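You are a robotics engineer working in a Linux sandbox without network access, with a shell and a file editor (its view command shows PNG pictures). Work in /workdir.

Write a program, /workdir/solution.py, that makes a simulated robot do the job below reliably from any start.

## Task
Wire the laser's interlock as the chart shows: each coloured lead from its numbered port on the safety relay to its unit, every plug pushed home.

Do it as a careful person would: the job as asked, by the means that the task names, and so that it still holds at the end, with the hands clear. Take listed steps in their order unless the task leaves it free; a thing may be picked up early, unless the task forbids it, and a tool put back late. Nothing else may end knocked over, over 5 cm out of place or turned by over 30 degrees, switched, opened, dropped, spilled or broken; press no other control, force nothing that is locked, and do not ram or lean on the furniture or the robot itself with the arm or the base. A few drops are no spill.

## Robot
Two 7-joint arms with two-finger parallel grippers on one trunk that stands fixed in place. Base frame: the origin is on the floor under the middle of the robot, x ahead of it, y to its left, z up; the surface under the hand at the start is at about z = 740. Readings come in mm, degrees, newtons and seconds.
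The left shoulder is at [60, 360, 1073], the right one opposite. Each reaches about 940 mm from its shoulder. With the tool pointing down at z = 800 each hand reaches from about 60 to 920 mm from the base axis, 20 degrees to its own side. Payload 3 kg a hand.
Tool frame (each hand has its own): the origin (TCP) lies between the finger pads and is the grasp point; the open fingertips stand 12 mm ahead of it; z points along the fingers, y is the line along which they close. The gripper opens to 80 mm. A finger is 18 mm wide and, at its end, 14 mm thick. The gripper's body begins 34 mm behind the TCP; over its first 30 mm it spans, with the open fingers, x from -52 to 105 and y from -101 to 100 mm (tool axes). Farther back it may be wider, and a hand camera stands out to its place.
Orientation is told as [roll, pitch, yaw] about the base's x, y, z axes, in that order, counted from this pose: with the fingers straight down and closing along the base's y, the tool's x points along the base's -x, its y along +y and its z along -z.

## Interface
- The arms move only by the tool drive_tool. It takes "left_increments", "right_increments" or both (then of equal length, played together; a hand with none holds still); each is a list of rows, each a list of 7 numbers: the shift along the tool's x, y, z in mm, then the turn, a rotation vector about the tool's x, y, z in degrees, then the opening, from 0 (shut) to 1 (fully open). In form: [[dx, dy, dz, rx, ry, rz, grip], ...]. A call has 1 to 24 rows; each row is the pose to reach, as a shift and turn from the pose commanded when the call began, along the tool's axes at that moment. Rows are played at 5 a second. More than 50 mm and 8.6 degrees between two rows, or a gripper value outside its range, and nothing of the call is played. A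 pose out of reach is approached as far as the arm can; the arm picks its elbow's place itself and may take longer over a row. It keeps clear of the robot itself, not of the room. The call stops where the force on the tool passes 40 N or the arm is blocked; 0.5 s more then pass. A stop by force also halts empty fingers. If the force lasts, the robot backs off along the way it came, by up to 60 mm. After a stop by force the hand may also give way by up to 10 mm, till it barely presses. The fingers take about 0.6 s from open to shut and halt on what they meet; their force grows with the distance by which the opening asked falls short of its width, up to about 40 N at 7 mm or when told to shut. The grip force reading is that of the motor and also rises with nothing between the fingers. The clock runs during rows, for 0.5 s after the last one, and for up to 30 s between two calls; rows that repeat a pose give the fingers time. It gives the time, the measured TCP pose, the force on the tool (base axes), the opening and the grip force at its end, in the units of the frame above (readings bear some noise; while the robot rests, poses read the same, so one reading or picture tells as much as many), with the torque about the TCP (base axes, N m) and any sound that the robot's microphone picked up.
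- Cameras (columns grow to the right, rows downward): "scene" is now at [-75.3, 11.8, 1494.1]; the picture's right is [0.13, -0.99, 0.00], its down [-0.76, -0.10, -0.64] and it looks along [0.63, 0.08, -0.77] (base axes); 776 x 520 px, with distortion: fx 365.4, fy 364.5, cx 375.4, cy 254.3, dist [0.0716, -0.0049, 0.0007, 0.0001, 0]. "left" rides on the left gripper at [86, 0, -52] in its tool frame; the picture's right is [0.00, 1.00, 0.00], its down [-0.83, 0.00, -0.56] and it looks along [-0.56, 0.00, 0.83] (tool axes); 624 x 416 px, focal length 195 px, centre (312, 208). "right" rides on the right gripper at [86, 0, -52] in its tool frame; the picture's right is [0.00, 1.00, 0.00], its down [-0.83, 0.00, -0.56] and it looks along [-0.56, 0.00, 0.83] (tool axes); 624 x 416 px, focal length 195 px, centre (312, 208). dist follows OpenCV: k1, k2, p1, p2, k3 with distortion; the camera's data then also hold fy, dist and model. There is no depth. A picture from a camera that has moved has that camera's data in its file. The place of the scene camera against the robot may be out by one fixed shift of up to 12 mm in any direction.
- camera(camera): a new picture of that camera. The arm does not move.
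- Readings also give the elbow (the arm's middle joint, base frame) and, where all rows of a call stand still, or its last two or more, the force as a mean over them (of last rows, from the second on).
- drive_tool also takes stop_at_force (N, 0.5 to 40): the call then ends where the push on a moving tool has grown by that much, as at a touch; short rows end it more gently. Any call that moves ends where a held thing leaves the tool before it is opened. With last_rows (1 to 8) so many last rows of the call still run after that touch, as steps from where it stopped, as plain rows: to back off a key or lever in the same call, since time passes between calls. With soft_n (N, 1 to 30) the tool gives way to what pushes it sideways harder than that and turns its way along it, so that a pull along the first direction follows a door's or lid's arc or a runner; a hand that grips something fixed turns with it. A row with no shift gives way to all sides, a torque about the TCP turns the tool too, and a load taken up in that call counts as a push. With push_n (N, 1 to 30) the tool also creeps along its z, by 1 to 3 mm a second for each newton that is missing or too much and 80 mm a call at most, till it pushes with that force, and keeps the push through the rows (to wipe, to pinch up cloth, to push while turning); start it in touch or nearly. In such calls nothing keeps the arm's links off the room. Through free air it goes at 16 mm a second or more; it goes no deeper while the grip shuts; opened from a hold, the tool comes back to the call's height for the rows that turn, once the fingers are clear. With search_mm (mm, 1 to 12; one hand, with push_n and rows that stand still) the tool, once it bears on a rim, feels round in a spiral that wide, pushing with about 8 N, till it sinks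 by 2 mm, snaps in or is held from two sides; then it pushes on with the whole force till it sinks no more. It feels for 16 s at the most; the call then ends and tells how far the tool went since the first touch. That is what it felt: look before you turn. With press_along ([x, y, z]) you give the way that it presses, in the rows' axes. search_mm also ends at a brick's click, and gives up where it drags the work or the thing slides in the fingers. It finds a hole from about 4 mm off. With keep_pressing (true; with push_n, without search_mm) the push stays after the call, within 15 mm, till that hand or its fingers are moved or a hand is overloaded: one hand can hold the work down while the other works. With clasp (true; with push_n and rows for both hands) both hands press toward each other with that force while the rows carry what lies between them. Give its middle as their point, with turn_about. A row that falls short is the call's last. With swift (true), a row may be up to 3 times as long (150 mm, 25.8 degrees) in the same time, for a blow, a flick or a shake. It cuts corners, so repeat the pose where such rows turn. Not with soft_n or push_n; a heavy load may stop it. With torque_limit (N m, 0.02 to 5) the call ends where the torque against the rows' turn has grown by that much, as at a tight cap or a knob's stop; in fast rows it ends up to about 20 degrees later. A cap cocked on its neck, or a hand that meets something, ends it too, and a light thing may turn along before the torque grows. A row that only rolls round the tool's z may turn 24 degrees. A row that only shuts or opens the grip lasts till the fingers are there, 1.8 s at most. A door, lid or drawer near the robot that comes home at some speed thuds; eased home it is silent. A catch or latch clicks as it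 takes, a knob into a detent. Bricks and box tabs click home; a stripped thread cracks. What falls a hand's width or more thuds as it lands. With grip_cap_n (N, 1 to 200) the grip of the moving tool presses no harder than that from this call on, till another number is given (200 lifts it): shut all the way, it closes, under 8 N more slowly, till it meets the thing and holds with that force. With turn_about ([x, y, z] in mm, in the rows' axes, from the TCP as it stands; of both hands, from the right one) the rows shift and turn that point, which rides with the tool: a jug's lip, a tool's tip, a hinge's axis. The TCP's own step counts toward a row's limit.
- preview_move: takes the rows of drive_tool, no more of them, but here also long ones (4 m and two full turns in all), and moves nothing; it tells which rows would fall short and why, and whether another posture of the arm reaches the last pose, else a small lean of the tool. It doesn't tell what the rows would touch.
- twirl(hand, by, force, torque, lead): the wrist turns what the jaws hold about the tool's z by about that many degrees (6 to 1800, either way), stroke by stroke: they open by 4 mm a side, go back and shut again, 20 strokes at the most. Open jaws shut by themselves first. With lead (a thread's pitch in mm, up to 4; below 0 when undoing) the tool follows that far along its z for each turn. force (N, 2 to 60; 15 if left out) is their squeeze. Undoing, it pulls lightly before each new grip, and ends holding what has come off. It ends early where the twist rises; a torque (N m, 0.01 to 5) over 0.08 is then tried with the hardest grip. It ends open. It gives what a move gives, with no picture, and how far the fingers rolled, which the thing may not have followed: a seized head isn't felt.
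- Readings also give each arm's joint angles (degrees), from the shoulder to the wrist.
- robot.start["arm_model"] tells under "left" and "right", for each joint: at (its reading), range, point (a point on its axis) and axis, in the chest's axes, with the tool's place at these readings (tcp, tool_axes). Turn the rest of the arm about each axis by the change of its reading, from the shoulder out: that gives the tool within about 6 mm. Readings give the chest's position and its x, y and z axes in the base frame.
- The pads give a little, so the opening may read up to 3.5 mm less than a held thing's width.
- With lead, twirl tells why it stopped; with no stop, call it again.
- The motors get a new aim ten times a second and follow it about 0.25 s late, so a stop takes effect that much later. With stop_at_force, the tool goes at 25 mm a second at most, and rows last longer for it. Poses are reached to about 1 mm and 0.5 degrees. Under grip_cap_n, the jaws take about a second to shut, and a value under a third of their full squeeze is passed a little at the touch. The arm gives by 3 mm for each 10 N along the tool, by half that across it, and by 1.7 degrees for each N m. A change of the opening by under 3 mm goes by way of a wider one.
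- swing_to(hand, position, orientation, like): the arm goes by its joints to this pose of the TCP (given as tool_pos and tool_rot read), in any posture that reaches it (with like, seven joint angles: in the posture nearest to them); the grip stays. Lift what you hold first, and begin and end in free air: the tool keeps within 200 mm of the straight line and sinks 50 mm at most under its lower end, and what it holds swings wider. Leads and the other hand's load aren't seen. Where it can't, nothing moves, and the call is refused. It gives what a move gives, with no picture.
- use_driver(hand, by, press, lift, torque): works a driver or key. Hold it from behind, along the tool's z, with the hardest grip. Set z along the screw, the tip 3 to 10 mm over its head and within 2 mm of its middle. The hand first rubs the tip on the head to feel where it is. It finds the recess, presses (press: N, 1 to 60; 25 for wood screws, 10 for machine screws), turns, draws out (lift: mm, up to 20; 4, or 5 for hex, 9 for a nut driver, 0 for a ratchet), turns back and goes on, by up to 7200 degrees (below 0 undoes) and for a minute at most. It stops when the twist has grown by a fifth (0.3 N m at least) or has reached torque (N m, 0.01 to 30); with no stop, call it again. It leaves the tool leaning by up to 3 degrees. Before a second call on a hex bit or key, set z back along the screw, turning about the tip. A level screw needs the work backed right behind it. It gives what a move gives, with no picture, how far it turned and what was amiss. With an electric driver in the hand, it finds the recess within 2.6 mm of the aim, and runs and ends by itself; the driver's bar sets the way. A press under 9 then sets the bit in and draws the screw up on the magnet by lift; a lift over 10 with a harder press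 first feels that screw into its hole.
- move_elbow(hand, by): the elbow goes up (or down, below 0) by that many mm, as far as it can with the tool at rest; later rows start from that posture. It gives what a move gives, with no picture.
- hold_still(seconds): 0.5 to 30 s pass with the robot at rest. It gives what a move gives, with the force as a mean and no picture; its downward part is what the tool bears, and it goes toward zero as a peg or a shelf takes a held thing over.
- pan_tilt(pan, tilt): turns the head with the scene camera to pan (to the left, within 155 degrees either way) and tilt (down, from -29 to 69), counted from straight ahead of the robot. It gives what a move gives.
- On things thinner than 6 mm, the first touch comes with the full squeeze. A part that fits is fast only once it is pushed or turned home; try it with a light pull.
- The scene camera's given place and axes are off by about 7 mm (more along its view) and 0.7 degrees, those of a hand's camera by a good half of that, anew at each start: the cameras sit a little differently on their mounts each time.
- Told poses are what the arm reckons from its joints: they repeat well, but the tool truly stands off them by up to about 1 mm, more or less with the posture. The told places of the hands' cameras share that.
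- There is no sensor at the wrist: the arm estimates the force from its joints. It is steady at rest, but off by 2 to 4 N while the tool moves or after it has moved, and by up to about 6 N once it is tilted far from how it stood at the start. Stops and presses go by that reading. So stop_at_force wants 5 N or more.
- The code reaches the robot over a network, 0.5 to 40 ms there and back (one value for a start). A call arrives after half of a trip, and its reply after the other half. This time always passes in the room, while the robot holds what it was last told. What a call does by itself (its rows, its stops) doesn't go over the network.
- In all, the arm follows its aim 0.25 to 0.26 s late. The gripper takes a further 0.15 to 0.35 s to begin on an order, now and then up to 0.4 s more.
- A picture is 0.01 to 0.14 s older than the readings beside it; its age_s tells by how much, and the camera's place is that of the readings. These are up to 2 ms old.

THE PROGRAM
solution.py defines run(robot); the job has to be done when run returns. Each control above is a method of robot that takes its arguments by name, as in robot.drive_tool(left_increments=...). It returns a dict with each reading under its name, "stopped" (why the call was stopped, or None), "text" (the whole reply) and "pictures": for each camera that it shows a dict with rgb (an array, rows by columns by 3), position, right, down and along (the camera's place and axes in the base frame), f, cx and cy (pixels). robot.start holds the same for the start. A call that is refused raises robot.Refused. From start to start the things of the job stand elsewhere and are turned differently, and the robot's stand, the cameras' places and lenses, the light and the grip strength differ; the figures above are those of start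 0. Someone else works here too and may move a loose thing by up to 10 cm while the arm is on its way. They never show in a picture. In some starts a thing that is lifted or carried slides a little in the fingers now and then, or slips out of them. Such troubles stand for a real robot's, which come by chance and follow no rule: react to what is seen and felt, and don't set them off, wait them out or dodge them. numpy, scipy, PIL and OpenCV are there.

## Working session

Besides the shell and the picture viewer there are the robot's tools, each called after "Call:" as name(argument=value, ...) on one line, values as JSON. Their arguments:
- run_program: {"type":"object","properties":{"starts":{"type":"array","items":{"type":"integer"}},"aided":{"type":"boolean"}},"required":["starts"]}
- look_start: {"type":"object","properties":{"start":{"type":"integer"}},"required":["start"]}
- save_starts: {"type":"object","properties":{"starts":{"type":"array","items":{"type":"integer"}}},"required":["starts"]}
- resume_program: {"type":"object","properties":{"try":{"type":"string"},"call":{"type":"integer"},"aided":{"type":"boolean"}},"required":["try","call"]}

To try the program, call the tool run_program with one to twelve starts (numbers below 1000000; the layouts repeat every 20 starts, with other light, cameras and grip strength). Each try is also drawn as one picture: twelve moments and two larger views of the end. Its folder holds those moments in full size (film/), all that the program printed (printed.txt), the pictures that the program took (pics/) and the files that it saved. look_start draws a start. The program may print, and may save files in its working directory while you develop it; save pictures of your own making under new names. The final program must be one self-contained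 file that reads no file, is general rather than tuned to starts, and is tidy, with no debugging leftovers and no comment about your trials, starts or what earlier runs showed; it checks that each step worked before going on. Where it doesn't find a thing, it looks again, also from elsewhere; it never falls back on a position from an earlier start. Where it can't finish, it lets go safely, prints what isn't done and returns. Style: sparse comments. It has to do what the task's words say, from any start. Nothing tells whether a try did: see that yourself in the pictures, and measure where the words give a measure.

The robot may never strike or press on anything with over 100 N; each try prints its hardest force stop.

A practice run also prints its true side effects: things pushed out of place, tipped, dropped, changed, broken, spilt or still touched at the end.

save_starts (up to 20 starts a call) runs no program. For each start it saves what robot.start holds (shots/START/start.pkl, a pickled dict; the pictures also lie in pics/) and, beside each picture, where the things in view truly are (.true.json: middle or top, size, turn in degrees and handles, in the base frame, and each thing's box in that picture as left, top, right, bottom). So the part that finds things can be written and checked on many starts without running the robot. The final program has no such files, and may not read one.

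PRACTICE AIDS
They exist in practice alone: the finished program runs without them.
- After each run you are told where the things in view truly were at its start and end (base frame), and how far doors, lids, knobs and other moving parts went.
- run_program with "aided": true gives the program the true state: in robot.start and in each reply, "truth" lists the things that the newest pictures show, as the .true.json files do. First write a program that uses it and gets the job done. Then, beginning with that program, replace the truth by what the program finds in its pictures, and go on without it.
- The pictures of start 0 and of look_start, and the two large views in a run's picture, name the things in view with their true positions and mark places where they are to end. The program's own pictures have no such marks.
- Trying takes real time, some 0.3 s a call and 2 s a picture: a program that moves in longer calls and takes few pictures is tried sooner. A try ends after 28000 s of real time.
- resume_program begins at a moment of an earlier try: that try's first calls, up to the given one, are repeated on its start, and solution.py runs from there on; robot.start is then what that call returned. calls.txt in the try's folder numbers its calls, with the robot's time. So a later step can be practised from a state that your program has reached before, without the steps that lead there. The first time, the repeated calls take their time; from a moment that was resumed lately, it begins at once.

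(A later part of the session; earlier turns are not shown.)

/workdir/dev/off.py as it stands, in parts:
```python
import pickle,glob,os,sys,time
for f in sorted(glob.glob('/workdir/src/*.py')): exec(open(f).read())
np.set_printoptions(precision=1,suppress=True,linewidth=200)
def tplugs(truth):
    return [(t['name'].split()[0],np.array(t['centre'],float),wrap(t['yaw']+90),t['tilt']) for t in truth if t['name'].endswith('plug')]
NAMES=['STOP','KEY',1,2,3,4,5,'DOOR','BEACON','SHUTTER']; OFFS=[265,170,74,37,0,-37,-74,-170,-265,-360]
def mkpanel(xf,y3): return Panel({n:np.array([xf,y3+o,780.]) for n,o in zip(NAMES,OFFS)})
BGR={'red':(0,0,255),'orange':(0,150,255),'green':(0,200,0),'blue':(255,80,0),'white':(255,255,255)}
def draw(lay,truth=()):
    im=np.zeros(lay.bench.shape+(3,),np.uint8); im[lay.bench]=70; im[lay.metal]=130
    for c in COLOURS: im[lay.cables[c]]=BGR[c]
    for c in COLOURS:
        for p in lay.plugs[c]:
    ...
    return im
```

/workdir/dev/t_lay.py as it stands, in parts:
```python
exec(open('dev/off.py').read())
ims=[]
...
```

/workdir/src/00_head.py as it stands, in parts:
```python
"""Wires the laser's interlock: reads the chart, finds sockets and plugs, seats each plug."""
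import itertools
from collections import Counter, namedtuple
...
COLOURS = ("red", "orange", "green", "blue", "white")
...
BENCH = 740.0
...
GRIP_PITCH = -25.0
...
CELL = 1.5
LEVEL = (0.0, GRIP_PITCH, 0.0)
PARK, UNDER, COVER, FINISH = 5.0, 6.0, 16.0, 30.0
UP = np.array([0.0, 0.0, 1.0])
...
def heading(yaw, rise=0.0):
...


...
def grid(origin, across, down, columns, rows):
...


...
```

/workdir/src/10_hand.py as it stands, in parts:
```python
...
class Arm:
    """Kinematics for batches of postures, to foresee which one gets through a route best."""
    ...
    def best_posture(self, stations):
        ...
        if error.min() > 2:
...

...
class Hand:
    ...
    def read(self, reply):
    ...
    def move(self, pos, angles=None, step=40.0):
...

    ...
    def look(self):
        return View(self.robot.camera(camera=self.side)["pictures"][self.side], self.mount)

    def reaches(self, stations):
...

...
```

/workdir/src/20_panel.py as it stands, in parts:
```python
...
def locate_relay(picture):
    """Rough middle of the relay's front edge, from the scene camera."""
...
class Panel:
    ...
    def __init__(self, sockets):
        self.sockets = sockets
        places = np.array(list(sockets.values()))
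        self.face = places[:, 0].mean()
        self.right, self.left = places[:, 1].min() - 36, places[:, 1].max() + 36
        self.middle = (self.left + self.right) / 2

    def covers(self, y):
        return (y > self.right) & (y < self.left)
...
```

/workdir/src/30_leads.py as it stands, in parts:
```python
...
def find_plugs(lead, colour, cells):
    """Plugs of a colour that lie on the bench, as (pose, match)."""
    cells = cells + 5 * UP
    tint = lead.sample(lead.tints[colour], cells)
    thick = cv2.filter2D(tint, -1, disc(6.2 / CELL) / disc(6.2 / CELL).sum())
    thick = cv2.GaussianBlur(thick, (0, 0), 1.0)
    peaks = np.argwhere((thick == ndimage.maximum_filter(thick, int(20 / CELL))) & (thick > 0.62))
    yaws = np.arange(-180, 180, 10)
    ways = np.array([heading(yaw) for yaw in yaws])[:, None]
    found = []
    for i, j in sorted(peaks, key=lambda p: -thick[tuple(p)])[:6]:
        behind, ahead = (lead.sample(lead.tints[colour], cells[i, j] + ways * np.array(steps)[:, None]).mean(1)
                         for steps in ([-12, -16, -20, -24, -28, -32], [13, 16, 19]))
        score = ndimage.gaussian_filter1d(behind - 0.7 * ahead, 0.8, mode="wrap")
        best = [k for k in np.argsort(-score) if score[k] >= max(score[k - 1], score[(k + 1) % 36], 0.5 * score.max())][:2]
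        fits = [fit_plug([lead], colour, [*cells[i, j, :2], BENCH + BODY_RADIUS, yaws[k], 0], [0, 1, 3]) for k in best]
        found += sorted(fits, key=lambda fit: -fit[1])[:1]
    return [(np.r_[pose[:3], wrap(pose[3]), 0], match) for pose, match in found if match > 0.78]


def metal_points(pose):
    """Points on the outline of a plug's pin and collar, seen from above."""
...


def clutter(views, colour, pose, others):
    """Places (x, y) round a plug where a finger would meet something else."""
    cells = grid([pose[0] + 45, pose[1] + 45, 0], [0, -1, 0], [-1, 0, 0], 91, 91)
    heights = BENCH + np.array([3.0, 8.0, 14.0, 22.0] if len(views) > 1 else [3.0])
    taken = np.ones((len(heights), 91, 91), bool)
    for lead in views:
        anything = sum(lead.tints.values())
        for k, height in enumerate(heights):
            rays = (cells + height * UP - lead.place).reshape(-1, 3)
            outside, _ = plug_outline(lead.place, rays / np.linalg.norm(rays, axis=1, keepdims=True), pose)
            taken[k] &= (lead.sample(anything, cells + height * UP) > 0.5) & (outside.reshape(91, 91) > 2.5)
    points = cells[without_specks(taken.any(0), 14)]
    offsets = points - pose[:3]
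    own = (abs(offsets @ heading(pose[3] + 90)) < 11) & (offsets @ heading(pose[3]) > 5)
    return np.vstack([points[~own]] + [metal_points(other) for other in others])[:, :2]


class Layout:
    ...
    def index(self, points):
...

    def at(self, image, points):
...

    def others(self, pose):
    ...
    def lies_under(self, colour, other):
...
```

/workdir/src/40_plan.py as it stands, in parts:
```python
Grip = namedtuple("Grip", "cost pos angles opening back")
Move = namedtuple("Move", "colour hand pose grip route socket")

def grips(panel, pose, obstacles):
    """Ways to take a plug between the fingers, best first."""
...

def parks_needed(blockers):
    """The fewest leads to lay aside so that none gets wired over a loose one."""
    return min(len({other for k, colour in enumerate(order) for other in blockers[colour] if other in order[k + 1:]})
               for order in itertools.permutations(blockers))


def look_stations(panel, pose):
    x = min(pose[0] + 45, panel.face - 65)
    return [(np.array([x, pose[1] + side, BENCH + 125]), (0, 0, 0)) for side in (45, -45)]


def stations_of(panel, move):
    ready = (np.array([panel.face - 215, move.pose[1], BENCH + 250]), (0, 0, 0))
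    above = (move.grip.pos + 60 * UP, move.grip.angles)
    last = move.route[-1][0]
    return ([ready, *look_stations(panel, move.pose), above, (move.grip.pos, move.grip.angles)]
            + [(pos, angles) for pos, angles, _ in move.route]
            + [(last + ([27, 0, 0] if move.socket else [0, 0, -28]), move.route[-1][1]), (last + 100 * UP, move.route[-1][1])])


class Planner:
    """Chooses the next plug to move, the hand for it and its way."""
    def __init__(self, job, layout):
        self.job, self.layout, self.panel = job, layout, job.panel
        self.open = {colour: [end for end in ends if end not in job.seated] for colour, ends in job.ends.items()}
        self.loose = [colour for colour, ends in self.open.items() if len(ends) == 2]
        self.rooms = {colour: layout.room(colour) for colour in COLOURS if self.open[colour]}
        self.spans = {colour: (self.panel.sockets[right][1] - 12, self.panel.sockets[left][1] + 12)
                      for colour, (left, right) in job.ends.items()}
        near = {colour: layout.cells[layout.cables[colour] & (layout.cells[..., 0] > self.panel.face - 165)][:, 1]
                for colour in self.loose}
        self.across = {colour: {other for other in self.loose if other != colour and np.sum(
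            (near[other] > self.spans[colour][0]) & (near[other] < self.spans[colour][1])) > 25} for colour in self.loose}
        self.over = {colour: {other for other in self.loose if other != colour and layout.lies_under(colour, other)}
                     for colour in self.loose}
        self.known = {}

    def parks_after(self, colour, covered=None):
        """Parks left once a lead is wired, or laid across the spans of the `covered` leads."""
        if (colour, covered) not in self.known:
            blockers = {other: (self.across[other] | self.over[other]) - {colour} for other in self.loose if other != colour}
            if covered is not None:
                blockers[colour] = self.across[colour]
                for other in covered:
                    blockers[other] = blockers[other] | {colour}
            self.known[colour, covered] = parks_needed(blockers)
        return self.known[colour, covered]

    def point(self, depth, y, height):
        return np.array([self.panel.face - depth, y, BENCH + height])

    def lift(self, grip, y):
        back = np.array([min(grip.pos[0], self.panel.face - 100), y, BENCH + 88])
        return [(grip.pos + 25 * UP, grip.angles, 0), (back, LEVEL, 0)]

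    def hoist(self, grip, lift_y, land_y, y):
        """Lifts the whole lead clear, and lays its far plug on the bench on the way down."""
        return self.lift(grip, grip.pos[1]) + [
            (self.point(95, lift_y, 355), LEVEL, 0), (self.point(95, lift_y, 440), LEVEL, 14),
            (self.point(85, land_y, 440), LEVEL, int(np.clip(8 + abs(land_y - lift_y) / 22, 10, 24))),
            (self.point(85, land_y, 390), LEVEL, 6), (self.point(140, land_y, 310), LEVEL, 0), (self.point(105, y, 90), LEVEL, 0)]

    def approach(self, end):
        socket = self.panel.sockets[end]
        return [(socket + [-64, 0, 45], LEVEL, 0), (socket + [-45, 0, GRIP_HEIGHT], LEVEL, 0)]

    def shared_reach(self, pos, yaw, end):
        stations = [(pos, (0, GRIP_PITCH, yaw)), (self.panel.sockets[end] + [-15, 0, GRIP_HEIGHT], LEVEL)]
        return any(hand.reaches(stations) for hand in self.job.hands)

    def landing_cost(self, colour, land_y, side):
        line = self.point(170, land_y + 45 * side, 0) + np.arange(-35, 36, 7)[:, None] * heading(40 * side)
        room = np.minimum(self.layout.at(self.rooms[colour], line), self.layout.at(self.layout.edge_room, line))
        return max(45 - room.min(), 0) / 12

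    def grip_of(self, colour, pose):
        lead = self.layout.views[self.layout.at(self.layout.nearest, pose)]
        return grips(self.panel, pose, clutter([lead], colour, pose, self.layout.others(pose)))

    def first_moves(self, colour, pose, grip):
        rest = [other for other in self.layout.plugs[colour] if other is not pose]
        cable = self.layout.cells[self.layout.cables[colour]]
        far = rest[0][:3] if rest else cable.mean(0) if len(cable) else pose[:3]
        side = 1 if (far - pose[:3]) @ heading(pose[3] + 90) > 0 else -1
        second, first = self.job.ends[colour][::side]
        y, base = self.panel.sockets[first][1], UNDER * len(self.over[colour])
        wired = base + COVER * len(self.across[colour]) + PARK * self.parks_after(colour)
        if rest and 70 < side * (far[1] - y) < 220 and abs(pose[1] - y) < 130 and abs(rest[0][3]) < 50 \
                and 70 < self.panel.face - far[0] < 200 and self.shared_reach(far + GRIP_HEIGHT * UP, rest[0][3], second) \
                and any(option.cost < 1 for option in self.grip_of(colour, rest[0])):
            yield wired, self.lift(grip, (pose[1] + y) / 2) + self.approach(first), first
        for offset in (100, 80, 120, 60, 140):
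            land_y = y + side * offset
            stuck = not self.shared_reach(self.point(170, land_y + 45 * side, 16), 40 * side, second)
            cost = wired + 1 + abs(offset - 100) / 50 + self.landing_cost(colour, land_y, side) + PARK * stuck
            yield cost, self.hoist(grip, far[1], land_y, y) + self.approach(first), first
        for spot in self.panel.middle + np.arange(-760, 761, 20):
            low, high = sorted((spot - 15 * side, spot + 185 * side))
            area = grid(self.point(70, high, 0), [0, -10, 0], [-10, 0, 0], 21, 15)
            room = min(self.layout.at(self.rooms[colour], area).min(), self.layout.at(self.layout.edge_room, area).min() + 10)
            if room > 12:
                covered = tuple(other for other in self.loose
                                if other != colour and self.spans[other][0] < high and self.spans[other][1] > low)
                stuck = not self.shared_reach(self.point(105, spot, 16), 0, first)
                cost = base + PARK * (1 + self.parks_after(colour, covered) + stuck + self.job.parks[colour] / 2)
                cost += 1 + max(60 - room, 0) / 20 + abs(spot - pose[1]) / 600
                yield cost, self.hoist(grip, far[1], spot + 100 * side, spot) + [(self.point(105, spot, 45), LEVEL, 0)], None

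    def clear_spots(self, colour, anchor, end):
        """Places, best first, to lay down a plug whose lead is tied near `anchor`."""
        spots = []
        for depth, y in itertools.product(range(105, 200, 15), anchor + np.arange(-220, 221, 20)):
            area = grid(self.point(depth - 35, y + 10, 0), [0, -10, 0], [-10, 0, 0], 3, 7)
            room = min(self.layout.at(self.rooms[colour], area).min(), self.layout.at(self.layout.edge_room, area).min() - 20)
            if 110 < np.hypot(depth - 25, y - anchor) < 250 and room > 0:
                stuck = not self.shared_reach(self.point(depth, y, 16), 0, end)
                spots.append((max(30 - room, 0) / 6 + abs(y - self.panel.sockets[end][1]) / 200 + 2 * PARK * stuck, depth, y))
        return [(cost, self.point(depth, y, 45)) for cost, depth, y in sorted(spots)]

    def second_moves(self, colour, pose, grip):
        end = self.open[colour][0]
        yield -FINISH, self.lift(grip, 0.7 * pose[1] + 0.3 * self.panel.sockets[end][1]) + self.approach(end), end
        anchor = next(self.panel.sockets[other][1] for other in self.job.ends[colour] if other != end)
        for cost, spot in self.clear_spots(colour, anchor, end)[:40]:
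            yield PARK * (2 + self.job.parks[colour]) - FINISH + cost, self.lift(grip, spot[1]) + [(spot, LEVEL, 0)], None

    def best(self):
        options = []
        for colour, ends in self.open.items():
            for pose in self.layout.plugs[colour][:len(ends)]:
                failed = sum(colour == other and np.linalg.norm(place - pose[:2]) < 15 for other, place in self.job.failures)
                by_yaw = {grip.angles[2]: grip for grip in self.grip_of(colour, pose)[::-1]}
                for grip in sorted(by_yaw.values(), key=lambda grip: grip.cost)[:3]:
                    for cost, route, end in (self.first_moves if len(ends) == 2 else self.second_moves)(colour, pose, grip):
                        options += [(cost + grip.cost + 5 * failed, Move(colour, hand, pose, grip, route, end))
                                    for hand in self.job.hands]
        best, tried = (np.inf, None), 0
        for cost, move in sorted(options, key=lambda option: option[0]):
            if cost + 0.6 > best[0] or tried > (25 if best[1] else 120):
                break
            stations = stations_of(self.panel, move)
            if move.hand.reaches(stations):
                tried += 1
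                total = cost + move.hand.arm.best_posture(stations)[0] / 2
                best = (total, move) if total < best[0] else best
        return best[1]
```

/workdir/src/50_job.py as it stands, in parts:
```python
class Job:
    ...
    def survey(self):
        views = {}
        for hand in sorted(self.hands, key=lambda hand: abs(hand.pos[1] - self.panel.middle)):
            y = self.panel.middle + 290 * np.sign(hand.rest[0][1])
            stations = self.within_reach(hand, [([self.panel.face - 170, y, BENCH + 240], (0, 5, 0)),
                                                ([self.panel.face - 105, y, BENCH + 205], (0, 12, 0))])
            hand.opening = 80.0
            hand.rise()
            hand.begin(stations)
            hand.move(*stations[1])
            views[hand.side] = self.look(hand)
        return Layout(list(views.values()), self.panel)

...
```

```bash
cd /workdir && cat > dev/t_plan.py <<'E'
exec(open('dev/off.py').read())
import json
class R: pass
def curve(p,q,za=0):
    best=None
    for k in np.arange(20,300,5):
        a=p[:2]-23*heading(p[3])[:2];d=q[:2]-23*heading(q[3])[:2];b=a-k*heading(p[3])[:2];c=d-k*heading(q[3])[:2]
        t=np.linspace(0,1,80)[:,None];P=(1-t)**3*a+3*t*(1-t)**2*b+3*t*t*(1-t)*c+t**3*d
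        if np.linalg.norm(np.diff(P,axis=0),axis=1).sum()>340: break
    return P
class ML(Layout):
    def __init__(s,panel,state,order,seated):
        s.panel=panel;s.cells=grid([panel.face+70,panel.middle+800,BENCH+3],[0,-CELL,0],[-CELL,0,0],1060,270)
        lab=np.zeros((270,1060),np.uint8)
        for c in order:
            P=np.array(s.index(curve(*state[c])))[::-1].T.astype(np.int32);k=COLOURS.index(c)+1
            cv2.polylines(lab,[P],False,k,3)
            for p in state[c]: cv2.line(lab,*[tuple(map(int,np.array(s.index(p[:3]+u*heading(p[3])))[::-1])) for u in(-8,5)],k,9)
        s.bench=(s.cells[...,0]>panel.face-260)&(abs(s.cells[...,1]-panel.middle)<720)
        s.edge_room=ndimage.distance_transform_edt(s.bench)*CELL
        s.cables={c:(lab==COLOURS.index(c)+1)&s.bench for c in COLOURS}; s.metal=lab*0>0
        s.plugs={c:[p for p in state[c] if p[2]<770] for c in COLOURS}
def grip_of(self,colour,pose):
    L=self.layout;pts=L.cells[np.any([m for m in L.cables.values()],0)];o=pts-pose[:3]
    pts=pts[(np.linalg.norm(o,axis=1)<60)&~((abs(o@heading(pose[3]+90))<10)&(abs(o@heading(pose[3]))<30))]
    return grips(self.panel,pose,np.vstack([pts]+[metal_points(x) for x in L.others(pose)])[:,:2])
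Planner.grip_of=grip_of
known={0:(646,144),1:(744,145)}
for s in map(int,sys.argv[1:]) if len(sys.argv)>1 else range(20):
    rb=R();rb.start=pickle.load(open(f'shots/{s}/start.pkl','rb'));job=Job(rb)
    x,y=known.get(s) or locate_relay(rb.start['pictures']['scene'])-[10,0];job.panel=pan=mkpanel(x,y)
    job.ends={'green':[1,'DOOR'],'red':['STOP',2],'orange':[3,'BEACON'],'white':['KEY',4],'blue':[5,'SHUTTER']}
    state={c:[] for c in COLOURS}
    for c,P,a,t in tplugs(json.load(open(f'shots/{s}/pics/000_scene.true.json'))['things']): state[c].append(np.r_[(P-5*heading(a))[:2],747.3,a,0])
    order=['white','blue','green','red','orange'];out=[];t0=time.time()
    for n in range(20):
        if len(job.seated)==10: break
        m=Planner(job,ML(pan,state,order,job.seated)).best()
        if m is None: out.append('STUCK');break
        other=[p for p in state[m.colour] if p is not m.pose][0];hoist=any(l[2] for l in m.route)
        last=m.route[-1][0]
        new=np.r_[last[:2]+([23,0] if m.socket else 0),780 if m.socket else 747.3,0,0]
        if hoist:
            ly=m.route[4][0][1];side=np.sign(ly-last[1]);other=np.array([x-172,ly+45*side,747.3,side*(40 if m.socket else 28),0])
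        state[m.colour]=[new,other];order.remove(m.colour);order.append(m.colour)
        if m.socket: job.seated.add(m.socket)
        else: job.parks[m.colour]+=1
        out.append(f"{m.hand.side[0].upper()}{m.colour[0]}{'^' if hoist else '-'}{str(m.socket)[:2] if m.socket else '(%d)'%(last[1]-y)}"+('!%.0f'%m.grip.cost if m.grip.cost>2 else ''))
    print(s,round(x),round(y),' '.join(out),'%.0fs'%(time.time()-t0),flush=True)
E
timeout 570 python3 dev/t_plan.py
```

```text
0 646 144 Rw^(-567) Lo^(452) Lr-ST Lr-2 Lo^(512) Rw^(-427) Lo^(512) Rw^(-447) Lo^(512) Rw^(-447) Lb^5 Lb-SH Lg^1 Lg-DO Lo^3 Lo-BE Rw^4 Lw-KE 18s
1 744 145 Lo^(352) Lr^2 Lr-ST Rb^(-707) Lg^1 Lg-DO Lo^3 Lo-BE Rb^(-707) Rw^4!3 Lw-KE Rb^5 Rb-SH 5s
2 606 144 Rg^(-707) Lb^5 Lb-SH Lo^3 Lo-BE Lr-ST Lr-2 Rg^DO Rg-1 Rw^4 Lw-KE 9s
3 693 91 Lb^(552) Rg^(-87) Rw^(-327) Lb^(552) Lg^(-67) Rw^(-327) Lb^(552) Lg^(-67) Lr-ST Lr-2 Lg-DO Lg-1 Lo^3 Lo-BE Rw^4 Lw-KE Lb^5 Rb-SH 17s
4 750 -4 Rw^(-567) Lo^(452) Lr-ST Lr-2 Rg^(-347) Rw^(-607) Lo^(512) Rg^(-367) Rb^(-167) Rb^(-7) Rb-5 Rb-SH Rg^DO Rg-1 Lo^3 Ro-BE Rw^4 Lw-KE 8s
5 706 3 Rw^(-507) Lo^(432) Lr^ST Lr-2 Rw^(-507) Lo^(512) Rb^(-727) Lo^3 Ro-BE Rg-DO Rg-1 Rw^KE Lw-4 Rb^5 Rb-SH 13s
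6 697 68 Rw^(-667) Lg^(332) Lb^5 Rb-SH Lo^3 Lo-BE Lr^ST Lr-2 Lg^DO Rg-1 Rw^4 Lw-KE 8s
7 779 143 Lo^(472) Lr-ST Lr-2 Rb^(-607) Rg^DO Lg-1 Rw^(-227) Lo^(512) Rb^(-627) Rw^(-407) Lo^(512) Rb^(-667) Rw^(-427) Lo^3 Ro-BE Rb^(-687) Rw^(-487) Rb^(-547) Rw^(-487) Rb^5 8s
8 683 46 Lo^(292) Lr-ST Lr-2 Rb^(-707) Rg^1 Lg-DO Lo^3 Lo-BE Rw^4 Rw-KE Rb^5 Rb-SH 8s
9 752 11 Rw^(-567) Lr^(492) Lo^(92) Rw^(-567) Lr^(492) Rg^(-207) Rb^(-147) Lo^(92) Rb^(32) Rg^(-187) Lr^(492) Rw^(-587) Rg^(-187) Lo^(112) Lb^(52) Rb^5 Rb-SH Rg^DO Rg-1 Lo^3 13s
10 676 82 Lo^(472) Rw^(-427) Lr^(252) Rb^(-527) Lg-1 Lg-DO Lr-2 Lr-ST Lo^3 Lo-BE Rw^4 Lw-KE Rb^SH Rb-5 11s
11 718 59 Rb^(-527) Lo^3 Ro-BE Lr-2 Lr-ST Lg-DO Lg-1 Rw^4 Lw-KE Rb^5 Rb-SH 5s
12 624 130 Lo^(472) Rb^(-527) Lr-2 Lr-ST Rg^DO Rg-1 Lo^3 Lo-BE Rw^(-467) Rw^4 Lw-KE Rb^SH Rb-5 11s
13 638 110 Lg^(592) Lb^5 Lb-SH Lo^3 Lo-BE Lr^ST Lr-2 Lg^DO Rg-1 Rw^4 Lw-KE 8s
14 653 148 Lo^(512) Lr^ST Lr-2 Rb^(-607) Rg^DO Rg-1 Lw^KE Lw-4 Rb^SH Rb-5 Lo^3 Lo-BE 9s
15 677 152 Lo^(472) Lr^2 Lr-ST Rb^(-467) Rg^DO Rg-1 Rw^4 Lw-KE Lo^3 Lo-BE Rb^5 Lb-SH 11s
16 781 89 Lo^(472) Rw^(-427) Rg^(-687) Lr^(-47) Lb^(212) Rg^(-687) Lo^(472) Lb^(212) Rw^(-447) Lr^(-47) Lo^(472) Rw^(-447) Lb^(212) Lr^(-47) Rg^(-707) Lo^(472) Rw^(-447) Lb^(212) Lr^(-47) Rg^(-707) 13s
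17 665 211 Lo^(472) Lr-2 Lr-ST Rb^(-667) Rg-DO Lg-1 Rw^4 Lw-KE Lo^3 Lo-BE Rb^SH Rb-5 8s
18 680 98 Lo^(432) Lr^(112) Rb^(-727) Lr-ST Lr-2 Rg^DO Rg-1 Lo^3 Lo-BE Rw^4 Lw-KE Rb^5 Rb-SH 9s
19 646 145 Lo^(472) Rw^(-347) Lo^(472) Rg^(-307) Rw^(-387) Rg^(-327) Lo^(472) Rw^(-587) Rg^(-187) Lo^(472) Rw^(-447) Lg^(-187) Lb^(112) Rr^(-127) Rr^(-127) Lb^(252) Lb^(92) Lr^2 Lr-ST Lg^1 35s
```

```bash
cd /workdir && python3 - <<'E'
s=open('/workdir/src/40_plan.py').read()
a=s.index('def parks_needed'); b=s.index('def look_stations')
s=s[:a]+s[b:]
s=s.replace('Move = namedtuple','Leg = namedtuple("Leg", "side y near hands")\nMove = namedtuple')
a=s.index('        self.loose = [colour'); b=s.index('    def point(self')
s=s[:a]+'''        self.rooms = {colour: layout.room(colour) for colour in COLOURS if self.open[colour]}
        self.spans = {colour: (self.panel.sockets[right][1] - 20, self.panel.sockets[left][1] + 20)
                      for colour, (left, right) in job.ends.items()}
        self.over = {colour: [other for other in COLOURS if other != colour and layout.lies_under(colour, other)]
                     for colour in self.rooms}
        self.servers = {end: self.hands_at(15, socket[1]) for end, socket in self.panel.sockets.items()}
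        self.legs = {colour: tuple(self.leg(colour, pose) for pose in layout.plugs[colour] if not self.shut_in(colour, pose))
                     for colour, ends in self.open.items() if len(ends) == 2}
        self.legs = {colour: legs for colour, legs in self.legs.items() if legs}

    @functools.cache
    def hands_at(self, depth, y, yaw=0):
        stations = [(self.point(depth, y, 16), (0, GRIP_PITCH, yaw)), (self.point(95, y, 440), LEVEL)]
        return frozenset(hand for hand in self.job.hands if hand.reaches(stations))

    def far_end(self, colour, pose):
        """Where the rest of a plug's lead lies, and on which side of the plug (1 for left)."""
        rest = [other[:3] for other in self.layout.plugs[colour] if other is not pose]
        cable = self.layout.cells[self.layout.cables[colour]]
        far = rest[0] if rest else cable.mean(0) if len(cable) else pose[:3]
        return far, 1 if (far - pose[:3]) @ heading(pose[3] + 90) > 0 else -1

    def leg(self, colour, pose):
        depth = self.panel.face - pose[0]
        hands = self.hands_at(depth, pose[1], pose[3]) if any(grip.cost < 8 for grip in self.grip_of(colour, pose)) else frozenset()
        return Leg(self.far_end(colour, pose)[1], pose[1], depth < LOOP_DEPTH, hands)

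    def parked_legs(self, y, side):
        return Leg(side, y, True, self.hands_at(105, y)), Leg(-side, y + 145 * side, True, self.hands_at(170, y + 145 * side))

    def shut_in(self, colour, pose):
        """Whether a plug lies within the loop of a wired lead that passes over its cable."""
        return self.panel.face - pose[0] < LOOP_DEPTH and any(
            not self.open[other] and self.spans[other][0] < pose[1] < self.spans[other][1] for other in self.over[colour])

    def after_wiring(self, legs, colour):
        low, high = self.spans[colour]
        return {other: tuple(leg for leg in own if not (leg.near and low < leg.y < high))
                for other, own in legs.items() if other != colour}

    def workable(self, legs, parks):
        """Whether the loose leads can be wired in turn, each with a plug left in the open, with so many laid aside."""
        if not all(legs.values()):
            return False
        for colour, own in legs.items():
            if any(leg.hands & self.servers[self.job.ends[colour][leg.side > 0]] for leg in own) \\
                    and self.workable(self.after_wiring(legs, colour), parks):
                return True
        for colour, own in legs.items() if parks else ():
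            taken = [leg.y for other in legs if other != colour for leg in legs[other]]
            spots = max([self.panel.left - 90] + taken) + 135, min([self.panel.right + 90] + taken) - 135
            for leg, middle in itertools.product(own, spots):
                y = round(middle) - 72 * leg.side
                if leg.hands & self.hands_at(105, y) & self.hands_at(85, y + 100 * leg.side) \\
                        and self.workable({**legs, colour: self.parked_legs(y, leg.side)}, parks - 1):
                    return True
        return not legs

    def parks_needed(self, legs, most):
        if not all(legs.values()):
            return most + 2
        return next((parks for parks in range(most + 1) if self.workable(legs, parks)), most + 1)

'''+s[b:]
a=s.index('    def shared_reach'); b=s.index('    def landing_cost')
s=s[:a]+s[b:]
s=s.replace('''    def grip_of(self, colour, pose):
        lead = self.layout.views[self.layout.at(self.layout.nearest, pose)]
        return grips(self.panel, pose, clutter([lead], colour, pose, self.layout.others(pose)))
''','''    def grip_of(self, colour, pose):
        if tuple(pose) not in self.grips:
            lead = self.layout.views[self.layout.at(self.layout.nearest, pose)]
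            self.grips[tuple(pose)] = grips(self.panel, pose, clutter([lead], pose, self.layout.others(pose)))
        return self.grips[tuple(pose)]
''')
s=s.replace("        self.rooms = {","        self.grips = {}\n        self.rooms = {")
a=s.index('    def first_moves'); b=s.index('    def clear_spots')
s=s[:a]+'''    def first_moves(self, colour, pose):
        far, side = self.far_end(colour, pose)
        second, first = self.job.ends[colour][::side]
        y = self.panel.sockets[first][1]
        base = UNDER * (sum(bool(self.open[other]) for other in self.over[colour]) + 2 * self.shut_in(colour, pose))
        left = self.after_wiring(self.legs, colour)
        covered = sum(len(self.legs[other]) - len(own) for other, own in left.items())
        wired = base + COVER * covered + PARK * self.parks_needed(left, 2)
        for other in self.layout.plugs[colour]:
            if other is not pose and 70 < side * (other[1] - y) < 220 and abs(pose[1] - y) < 130 and abs(other[3]) < 50 \\
                    and 70 < self.panel.face - other[0] < 200 and self.leg(colour, other).hands & self.servers[second] \\
                    and any(grip.cost < 1 for grip in self.grip_of(colour, other)):
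                yield wired, (pose[1] + y) / 2, self.approach(first), first
        for offset in (100, 80, 120, 60, 140):
            land_y = y + side * offset
            stuck = not self.hands_at(170, land_y + 45 * side, 40 * side) & self.servers[second]
            cost = wired + 1 + abs(offset - 100) / 50 + self.landing_cost(colour, land_y, side) + PARK * stuck
            yield cost, pose[1], self.hoist(far[1], land_y, y) + self.approach(first), first
        for spot in round(self.panel.middle) + np.arange(-760, 761, 20):
            area = grid(self.point(70, spot - 15 * side, 0), [0, 10 * side, 0], [-10, 0, 0], 20, 15)
            room = min(self.layout.at(self.rooms[colour], area).min(), self.layout.at(self.layout.edge_room, area).min() + 10)
            if room > 15 and abs(spot - pose[1]) > 30:
                parks = min(self.parks_needed({**self.legs, colour: self.parked_legs(spot, side)}, 1), 3)
                cost = base + PARK * (1 + parks + (parks > 1) + self.job.parks[colour] / 2)
                cost += 1 + max(55 - room, 0) / 20 + abs(spot - pose[1]) / 400
                yield cost, pose[1], self.hoist(far[1], spot + 100 * side, spot) + [(self.point(105, spot, 45), LEVEL, 0)], None

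'''+s[b:]
s=s.replace('''    def hoist(self, grip, lift_y''','''    def hoist(self, lift_y''').replace("return self.lift(grip, grip.pos[1]) + [\n","return [\n")
s=s.replace("stuck = not self.shared_reach(self.point(depth, y, 16), 0, end)","stuck = not self.hands_at(depth, y) & self.servers[end]")
a=s.index('    def second_moves'); b=s.index('        best, tried')
s=s[:a]+'''    def second_moves(self, colour, pose):
        end = self.open[colour][0]
        yield -FINISH, 0.7 * pose[1] + 0.3 * self.panel.sockets[end][1], self.approach(end), end
        anchor = next(self.panel.sockets[other][1] for other in self.job.ends[colour] if other != end)
        for cost, spot in self.clear_spots(colour, anchor, end)[:40]:
            yield PARK * (2 + self.job.parks[colour]) - FINISH + cost, spot[1], [(spot, LEVEL, 0)], None

    def best(self):
        options = []
        for colour, ends in self.open.items():
            for pose in self.layout.plugs[colour][:len(ends)]:
                failed = sum(colour == other and np.linalg.norm(place - pose[:2]) < 15 for other, place in self.job.failures)
                by_yaw = {grip.angles[2]: grip for grip in self.grip_of(colour, pose)[::-1]}
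                moves = (self.first_moves if len(ends) == 2 else self.second_moves)(colour, pose)
                for (cost, y, route, end), grip, hand in itertools.product(
                        moves, sorted(by_yaw.values(), key=lambda grip: grip.cost)[:3], self.job.hands):
                    options.append((cost + grip.cost + 5 * failed, Move(colour, hand, pose, grip, self.lift(grip, y) + route, end)))
'''+s[b:]
open('/workdir/src/40_plan.py','w').write(s)
s=open('/workdir/src/00_head.py').read()
s=s.replace("PARK, UNDER, COVER, FINISH = 5.0, 6.0, 16.0, 30.0","LOOP_DEPTH = 190.0\nPARK, UNDER, COVER, FINISH = 6.0, 6.0, 1.5, 40.0").replace("import itertools","import functools\nimport itertools")
open('/workdir/src/00_head.py','w').write(s)
E
sed -i 's/def clutter(views, colour, pose, others)/def clutter(views, pose, others)/' src/30_leads.py; sed -i 's/clutter(views, colour, pose/clutter(views, pose/' src/50_job.py
sed -i 's/^def grip_of(self,colour,pose):/def grip_of(self,colour,pose):\n    if tuple(pose) not in self.grips: self.grips[tuple(pose)]=grip2(self,colour,pose)\n    return self.grips[tuple(pose)]\ndef grip2(self,colour,pose):/' dev/t_plan.py
timeout 570 python3 dev/t_plan.py
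```

```text
0 646 144 Rb^(-528) Lg^1 Lg-DO Lo^3 Lo-BE Lr^ST Lr-2 Rb^SH Rb-5 Rw^(-608) Rw^4 Lw-KE 11s
1 744 145 Lb^(433) Lr^2 Lr-ST Lg^1 Lg-DO Lo^3 Lo-BE Lb^5 Rb-SH Rw^4!3 Lw-KE 5s
2 606 144 Lr-ST Lr-2 Rb^(-547) Lg^1 Lg-DO Lo^3 Lo-BE Rb^SH Rb-5 Rw^4 Lw-KE 9s
3 693 91 Lb^(512) Lg^1 Lg-DO Lb^5 Rb-SH Rw^(-707) Lr^(512) Rw^4 Lw-KE Lo^3 Lo-BE Lr^2 Lr-ST 7s
4 750 -4 Lr-ST Lr-2 Rg^(-667) Rb^SH Rb-5 Rg^DO Rg-1 Lo^3 Ro-BE Rw^4 Lw-KE 4s
5 706 3 Rg^(-707) Rw^(-487) Lo^(432) Lr^ST Lr-2 Rb^SH Rb-5 Rg^DO Rg-1 Lo^3 Ro-BE Rw^KE Lw-4 9s
6 697 68 Lg^(332) Lb^5 Rb-SH Lo^3 Lo-BE Lr^ST Lr-2 Lg^DO Rg-1 Rw^4 Lw-KE 7s
7 779 143 Lo^(432) Lr-ST Lr-2 Rg^(-427) Rw^(-367) Lb^(-167) Rg^(-467) Lo^(512) Rw^(-407) Rb^(-207) Rg^DO Lg-1 Lo^(552) Rb^(-487) Rw^(-227) Lo^(512) Rb^(-527) Rw^(-267) Lo^(552) Rb^(-707) 9s
8 683 46 Lr-ST Lr-2 Rb^(-707) Rg^1 Lg-DO Lo^3 Lo-BE Rb^5 Rb-SH Rw^4 Rw-KE 5s
9 752 11 Rw^(-447) Rg^(-527) Rb^SH Rb-5 Rg^DO Rg-1 Lo^3 Ro-BE Lr^ST Lr-2 Rw^4 Lw-KE 5s
10 676 82 Lr^ST Lr-2 Lo^(512) Rw^(-467) Lo^(552) Rw^(-367) Rb^SH!2 Rb-5 Lg^DO Rg-1 Lo^3 Lo-BE Rw^4 Lw-KE 12s
11 718 59 Rb-5 Rb-SH Lr-2 Lr-ST Lg-DO Lg-1 Lo^3 Ro-BE Rw^4 Lw-KE 4s
12 624 130 Rg^(-527) Rb^SH Rb-5 Lr-2 Lr-ST Rg^DO Rg-1 Lo^3 Lo-BE Rw^(-607) Rw^4 Lw-KE 11s
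13 638 110 Lb^(452) Lg^1 Lg-DO Lb^5 Lb-SH Lo^3 Lo-BE Lr^ST Lr-2 Rw^4 Lw-KE 7s
14 653 148 Rg^(-427) Lr^ST Lr-2 Lb^5 Lb-SH Lw^KE Lw-4 Lo^3 Lo-BE Rg^DO Rg-1 10s
15 677 152 Rg^(-447) Lr^ST Lr-2 Lw^KE Lw-4 Rb^SH Rb-5 Lo^3 Lo-BE Rg^DO Rg-1 8s
```

```bash
cd /workdir && wc -l src/* && (timeout 200 python3 dev/t_plan.py 16 17 18 19; echo rc $?)
```

```text
   90 src/00_head.py
  166 src/10_hand.py
  117 src/20_panel.py
  201 src/30_leads.py
  201 src/40_plan.py
  232 src/50_job.py
 1007 total
16 781 89 Rw^(-407) Lr-ST Lr-2 Lo^(512) Rg^(-487) Lb^(-187) Rb-5 Rb-SH Rg^DO Lg-1 Lo^3 Ro-BE Rw^4 Lw-KE 6s
17 665 211 Lr-2 Lr-ST Rg^(-647) Lw^KE Lw-4 Rb^SH Rb-5 Lo^3 Lo-BE Rg^DO Lg-1 7s
18 680 98 Lg^(332) Lo^3 Lo-BE Rb^SH Rb-5 Lr^ST Lr-2 Lg^DO Rg-1 Rw^4 Lw-KE 8s
19 646 145 Rg^(-547) Lo^(372) Rw^(-407) Rg^(-647) Lo^(412) Lb^5 Lb-SH Rr^2 Lr-ST Rg^DO Rg-1 Lo^3 Lo-BE Rw^4 Lw-KE 21s
rc 0
```

```bash
cd /workdir && python3 - <<'E'
s=open('dev/t_plan.py').read()
s=s.replace("        m=Planner(job,ML(pan,state,order,job.seated)).best()\n","""        pl=Planner(job,ML(pan,state,order,job.seated)); TR=[]
        _bp=Arm.best_posture
        def bp(self,st):
            r=_bp(self,st); TR.append((round(st[4][0][1]-y),round(st[-2][0][1]-y),round(st[-2][0][2]),round(r[0],1))); return r
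        Arm.best_posture=bp; m=pl.best(); Arm.best_posture=_bp
        if os.environ.get('V') and n in map(int,os.environ['V'].split(',')):
            print(n,{c:[(l.side,round(l.y-y),l.near,[h.side[0] for h in l.hands]) for l in L] for c,L in pl.legs.items()},{c:o for c,o in pl.over.items() if o},pl.parks_needed(pl.legs,2)); print('  ',TR[:14],len(TR))
""")
open('dev/t_plan.py','w').write(s)
E
V=9 python3 dev/t_plan.py 0; V=3,4,5 python3 dev/t_plan.py 7; V=2,3 python3 dev/t_plan.py 10;  V=0,1 python3 dev/t_plan.py 19
```

```text
9 {'white': [(1, -429, np.True_, ['r'])]} {'white': ['blue']} 0
   [(-429, -37, 789, np.float64(9.8)), (-429, -37, 789, np.float64(9.3)), (-429, -37, 789, np.float64(9.4)), (-429, -37, 789, np.float64(9.8)), (-429, -37, 789, np.float64(10.7)), (-429, -37, 789, np.float64(6.2)), (-429, -37, 789, np.float64(7.2)), (-429, -37, 789, np.float64(6.2)), (-429, -37, 789, np.float64(6.5)), (-429, -37, 789, np.float64(6.2)), (-429, -37, 789, np.float64(6.6)), (-429, -37, 789, np.float64(6.9)), (-429, -37, 789, np.float64(8.3)), (-429, -37, 789, np.float64(8.7))] 19
0 646 144 Rb^(-528) Lg^1 Lg-DO Lo^3 Lo-BE Lr^ST Lr-2 Rb^SH Rb-5 Rw^(-608) Rw^4 Lw-KE 11s
3 {'green': [(-1, -160, np.True_, ['l', 'r']), (1, -275, np.True_, ['l', 'r'])], 'orange': [(-1, 433, np.True_, ['l']), (1, 288, np.True_, ['l'])], 'white': [(-1, -211, np.True_, ['l', 'r']), (1, -329, np.True_, ['r'])], 'blue': [(-1, 4, np.True_, ['l', 'r']), (1, -116, np.True_, ['l', 'r'])]} {'white': ['green']} 1
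   [(-160, -427, 757, np.float64(1.4)), (-160, -447, 757, np.float64(1.4))] 2
4 {'green': [(-1, -427, np.True_, ['r']), (1, -572, np.True_, ['r'])], 'orange': [(-1, 433, np.True_, ['l']), (1, 288, np.True_, ['l'])], 'white': [(-1, -211, np.True_, ['l', 'r']), (1, -329, np.True_, ['r'])], 'blue': [(-1, 4, np.True_, ['l', 'r']), (1, -116, np.True_, ['l', 'r'])]} {} 0
   [(-330, -367, 757, np.float64(1.1))] 1
5 {'green': [(-1, -427, np.True_, ['r']), (1, -572, np.True_, ['r'])], 'orange': [(-1, 433, np.True_, ['l']), (1, 288, np.True_, ['l'])], 'white': [(1, -367, np.True_, ['r']), (-1, -222, np.True_, ['l', 'r'])], 'blue': [(-1, 4, np.True_, ['l', 'r']), (1, -116, np.True_, ['l', 'r'])]} {} 0
   [(-116, -167, 757, np.float64(1.5)), (-116, -167, 757, np.float64(3.5))] 2
7 779 143 Lo^(432) Lr-ST Lr-2 Rg^(-427) Rw^(-367) Lb^(-167) Rg^(-467) Lo^(512) Rw^(-407) Rb^(-207) Rg^DO Lg-1 Lo^(552) Rb^(-487) Rw^(-227) Lo^(512) Rb^(-527) Rw^(-267) Lo^(552) Rb^(-707) 9s
2 {'green': [(-1, -51, np.True_, ['l', 'r']), (1, -128, np.True_, ['l', 'r'])], 'orange': [(-1, 369, np.True_, ['l'])], 'white': [(-1, -314, np.True_, ['l', 'r']), (1, -434, np.True_, ['r'])], 'blue': [(-1, 29, np.True_, []), (1, -91, np.True_, ['l', 'r'])]} {'orange': ['red'], 'blue': ['green']} 0
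   [(-433, -468, 757, np.float64(3.6)), (-433, -388, 757, np.float64(3.7)), (-433, -488, 757, np.float64(3.6)), (-433, -508, 757, np.float64(3.6)), (-433, -528, 757, np.float64(3.5)), (-433, -548, 757, np.float64(3.5)), (-433, -568, 757, np.float64(3.5)), (369, 512, 757, np.float64(1.8)), (-433, -588, 757, np.float64(3.5)), (369, 532, 757, np.float64(1.8)), (-313, -348, 757, np.float64(3.5)), (-433, -608, 757, np.float64(3.5)), (-313, -268, 757, np.float64(3.3)), (369, 552, 757, np.float64(1.7))] 26
3 {'green': [(-1, -51, np.True_, ['l', 'r']), (1, -128, np.True_, ['l', 'r'])], 'orange': [(-1, 512, np.True_, ['l']), (1, 367, np.True_, ['l'])], 'white': [(-1, -314, np.True_, ['l', 'r']), (1, -434, np.True_, ['r'])], 'blue': [(-1, 29, np.True_, []), (1, -91, np.True_, ['l', 'r'])]} {'blue': ['green']} 0
   [(-433, -468, 757, np.float64(3.6)), (-433, -388, 757, np.float64(3.7)), (-433, -488, 757, np.float64(3.6)), (-433, -508, 757, np.float64(3.6)), (-433, -528, 757, np.float64(3.5)), (-433, -548, 757, np.float64(3.5)), (-433, -568, 757, np.float64(3.5)), (-433, -588, 757, np.float64(3.5)), (-313, -348, 757, np.float64(3.5)), (-433, -608, 757, np.float64(3.5)), (-313, -268, 757, np.float64(3.3)), (-313, -368, 757, np.float64(3.9)), (-433, -628, 757, np.float64(3.5)), (-313, -248, 757, np.float64(3.6))] 26
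10 676 82 Lr^ST Lr-2 Lo^(512) Rw^(-467) Lo^(552) Rw^(-367) Rb^SH!2 Rb-5 Lg^DO Rg-1 Lo^3 Lo-BE Rw^4 Lw-KE 14s
0 {'green': [(-1, -136, np.True_, ['l', 'r']), (1, -256, np.True_, ['l', 'r'])], 'red': [(-1, 58, np.True_, []), (1, -37, np.True_, ['l', 'r'])], 'orange': [(-1, 324, np.True_, ['l']), (1, 222, np.False_, ['l'])], 'white': [(-1, -346, np.True_, ['l', 'r']), (1, -452, np.True_, ['r'])], 'blue': [(-1, 29, np.True_, ['l', 'r']), (1, -88, np.True_, ['l', 'r'])]} {'red': ['blue'], 'blue': ['red']} 1
   [(-136, -548, 757, np.float64(3.3)), (-256, -708, 757, np.float64(5.4)), (-136, -528, 757, np.float64(3.3)), (-256, -688, 757, np.float64(5.4)), (-256, 452, 757, np.float64(2.6)), (-256, 432, 757, np.float64(2.7)), (-136, -548, 757, np.float64(7.0)), (-136, 612, 757, np.float64(3.2)), (-136, 592, 757, np.float64(3.3)), (-256, -708, 757, np.float64(6.7)), (-256, -708, 757, np.float64(4.4)), (-136, -568, 757, np.float64(3.3))] 12
1 {'green': [(-1, -548, np.True_, ['r']), (1, -693, np.True_, ['r'])], 'red': [(-1, 58, np.True_, []), (1, -37, np.True_, ['l', 'r'])], 'orange': [(-1, 324, np.True_, ['l']), (1, 222, np.False_, ['l'])], 'white': [(-1, -346, np.True_, ['l', 'r']), (1, -452, np.True_, ['r'])], 'blue': [(-1, 29, np.True_, ['l', 'r']), (1, -88, np.True_, ['l', 'r'])]} {'red': ['blue'], 'blue': ['red']} 0
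   [(223, 252, 757, np.float64(3.8)), (-346, -308, 757, np.float64(6.8)), (-452, -408, 757, np.float64(5.6)), (325, 372, 757, np.float64(1.7)), (223, 172, 757, np.float64(6.4)), (223, 272, 757, np.float64(3.7)), (-346, -288, 757, np.float64(6.5)), (-452, -388, 757, np.float64(5.6)), (325, 392, 757, np.float64(1.7)), (223, 152, 757, np.float64(6.5)), (223, 292, 757, np.float64(3.7)), (-346, -268, 757, np.float64(6.1)), (-452, -368, 757, np.float64(5.6)), (325, 412, 757, np.float64(1.7))] 25
19 646 145 Rg^(-547) Lo^(372) Rw^(-407) Rg^(-647) Lo^(412) Lb^5 Lb-SH Rr^2 Lr-ST Rg^DO Rg-1 Lo^3 Lo-BE Rw^4 Lw-KE 20s
```

```bash
cd /workdir && python3 - <<'E'
s=open('/workdir/src/40_plan.py').read()
a=s.index('    def workable'); b=s.index('    def point(self')
s=s[:a]+'''    def workable(self, legs, unmoved, parks):
        """Whether the loose leads can be wired top first, each by a plug in the open, with so many laid aside."""
        if not all(legs.values()):
            return False
        free = {colour: own for colour, own in legs.items() if colour not in unmoved or not self.beneath(colour) & unmoved}
        for colour, own in free.items():
            if any(leg.hands & self.servers[self.job.ends[colour][leg.side > 0]] for leg in own) \\
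                    and self.workable(self.after_wiring(legs, colour), unmoved - {colour}, parks):
                return True
        for colour, own in free.items() if parks else ():
            taken = [leg.y for other in legs if other != colour for leg in legs[other]]
            spots = max([self.panel.left - 90] + taken) + 135, min([self.panel.right + 90] + taken) - 135
            for leg, middle in itertools.product(own, spots):
                y = round(middle) - 72 * leg.side
                if leg.hands & self.hands_at(105, y) & self.hands_at(85, y + 100 * leg.side) \\
                        and self.workable({**legs, colour: self.parked_legs(y, leg.side)}, unmoved - {colour}, parks - 1):
                    return True
        return not legs

    def beneath(self, colour):
        return {other for other in self.over[colour] if self.open[other] and colour not in self.over[other]}

    def parks_needed(self, legs, moved, most):
        if not all(legs.values()):
            return most + 2
        unmoved = set(self.legs) - {moved}
        return next((parks for parks in range(most + 1) if self.workable(legs, unmoved, parks)), most + 1)

'''+s[b:]
s=s.replace("for colour, legs in self.legs.items() if legs}\n","for colour, legs in self.legs.items() if legs}\n        self.parks = self.parks_needed(self.legs, None, 2)\n")
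s=s.replace("base = UNDER * (sum(bool(self.open[other]) for other in self.over[colour]) + 2 * self.shut_in(colour, pose))",
"base = UNDER * (len(self.beneath(colour)) + 1.5 * self.shut_in(colour, pose))")
s=s.replace("self.parks_needed(left, 2)","self.parks_needed(left, colour, 2)")
a=s.index('        for spot in round('); b=s.index('    def clear_spots')
s=s[:a]+'''        spots = []
        for spot in round(self.panel.middle) + np.arange(-760, 761, 20):
            area = grid(self.point(70, spot - 15 * side, 0), [0, 10 * side, 0], [-10, 0, 0], 20, 15)
            room = min(self.layout.at(self.rooms[colour], area).min(), self.layout.at(self.layout.edge_room, area).min() + 10)
            if room > 15 and abs(spot - pose[1]) > 30 and self.leg(colour, pose).hands & self.hands_at(105, spot):
                spots.append((max(55 - room, 0) / 20 + abs(spot - pose[1]) / 400, spot))
        for cost, spot in spots:
            helps = self.parks_needed({**self.legs, colour: self.parked_legs(spot, side)}, colour, self.parks - 1) < self.parks
            cost += base + 1 + PARK * (self.parks + (0 if helps else 3.5) + self.job.parks[colour] / 2)
            yield cost, pose[1], self.hoist(far[1], spot + 100 * side, spot) + [(self.point(105, spot, 45), LEVEL, 0)], None

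'''+s[b:]
s=s.replace("best_posture(stations)[0] / 2","best_posture(stations)[0] / 3").replace("if cost + 0.6 > best[0] or tried > (25 if best[1] else 120)","if cost + 1.0 > best[0] or tried > (15 if best[1] else 120)")
s=s.replace("ready = (np.array([panel.face - 215, move.pose[1], BENCH + 250]), (0, 0, 0))","ready = (np.array([panel.standoff, move.pose[1], BENCH + 240]), (0, 0, 0))")
open('/workdir/src/40_plan.py','w').write(s)
s=open('/workdir/src/20_panel.py').read()
s=s.replace("        self.middle = (self.left + self.right) / 2\n","        self.middle = (self.left + self.right) / 2\n        self.standoff = float(np.clip(500.0, self.face - 215, self.face - 130))\n")
open('/workdir/src/20_panel.py','w').write(s)
s=open('/workdir/src/50_job.py').read()
s=s.replace("[self.panel.face - 170, y, BENCH + 240]","[self.panel.standoff, y, BENCH + 240]")
open('/workdir/src/50_job.py','w').write(s)
E
sed -i 's/PARK, UNDER, COVER, FINISH = 6.0, 6.0/PARK, UNDER, COVER, FINISH = 6.0, 8.0/' src/00_head.py; sed -i 's/pl.parks_needed(pl.legs,2)/pl.parks/' dev/t_plan.py
(timeout 400 python3 dev/t_plan.py 0 1 2 3 4 5 6 7 8 9 > tmp/p1 & timeout 400 python3 dev/t_plan.py 10 11 12 13 14 15 16 17 18 19 > tmp/p2; wait); cat tmp/p1 tmp/p2
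```

```text
0 646 144 Rb^(-508) Lg^1 Lg-DO Lo^3 Lo-BE Lr^ST Lr-2 Rb^5 Lb-SH Rw^4 Lw-KE 6s
1 744 145 Lb^(433) Lr^ST Lr-2 Lg^1 Lg-DO Lo^3 Lo-BE Lb^5 Rb-SH Rw^4!3 Lw-KE 4s
2 606 144 Lr-ST Lr-2 Rb^(-547) Lg^1 Lg-DO Lo^3 Lo-BE Rb^5 Lb-SH Rw^4 Lw-KE 7s
3 693 91 Lr^(512) Rg^(-707) Lb^5 Rb-SH Rg^DO Rg-1 Rw^4 Lw-KE Lo^3 Lo-BE Lr^2 Lr-ST 5s
4 750 -4 Lr-ST Lr-2 Rg^(-667) Rb^SH Rb-5 Rg^DO Rg-1 Lo^3 Ro-BE Rw^4 Lw-KE 4s
5 706 3 Lo^(172) Lr^ST Lr-2 Rg^(-707) Rb^SH Rb-5 Rg^DO Rg-1 Lo^3 Ro-BE Rw^KE Lw-4 5s
6 697 68 Lg^(332) Lb^5 Rb-SH Lo^BE Ro-3 Lr^ST Lr-2 Lg^DO Rg-1 Rw^4 Lw-KE 5s
7 779 143 Lo^(272) Lr-ST Lr-2 Rg^(-427) Rw^(-367) Lb^(-167) Rg^(-607) Lo^(512) Rw^(-407) Rb-5 Rb-SH Rg^DO Lg-1 Lo^3 Ro-BE Rw^(-447) Rw^(-627) Rw^(-447) Rw^(-627) Rw^(-447) 8s
10 676 82 Lg^(452) Rb^SH Rb-5 Lo^BE Ro-3 Lr^ST Lr-2 Lg^DO Rg-1 Rw^4 Lw-KE 4s
11 718 59 Lr-2 Lr-ST Lb-5 Rb-SH Lg-DO Lg-1 Lo^3 Ro-BE Rw^4 Lw-KE 3s
12 624 130 Rb^(-527) Lr-2 Lr-ST Rg^DO Rg-1 Lo^3 Lo-BE Rb^SH Rb-5 Rw^4 Lw-KE 7s
13 638 110 Lb^(492) Lg^1 Lg-DO Lb^5 Lb-SH Lo^3 Lo-BE Lr^ST Lr-2 Rw^4 Lw-KE 5s
14 653 148 Rg^(-427) Lr^ST Lr-2 Lw^KE Lw-4 Rb^SH Rb-5 Lo^3 Lo-BE Rg^1 Lg-DO 6s
15 677 152 Rg^(-447) Lr^ST Lr-2 Lw^KE Lw-4 Rb^SH Rb-5 Lo^3 Lo-BE Rg^DO Rg-1 6s
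16 781 89 Rw^(-267) Lr-ST Lr-2 Lb^5 Rb-SH Lg-DO Lg-1 Lo^3 Ro-BE Rw^4 Lw-KE 4s
17 665 211 Lr-2 Lr-ST Rg^(-647) Lw^KE Lw-4 Lb^SH Rb-5 Lo^3 Lo-BE Rg^DO Lg-1 5s
18 680 98 Lo^(192) Lg^(432) Lr^ST Lr-2 Rb^SH Rb-5 Lg^1 Lg-DO Lo^3 Lo-BE Rw^4 Lw-KE 63s
19 646 145 Rg^(-547) Lb^SH Rb-5 Lr^2 Lr-ST!2 Rg^DO Rg-1 Lo^3 Lo-BE Rw^4 Lw-KE 7s
```

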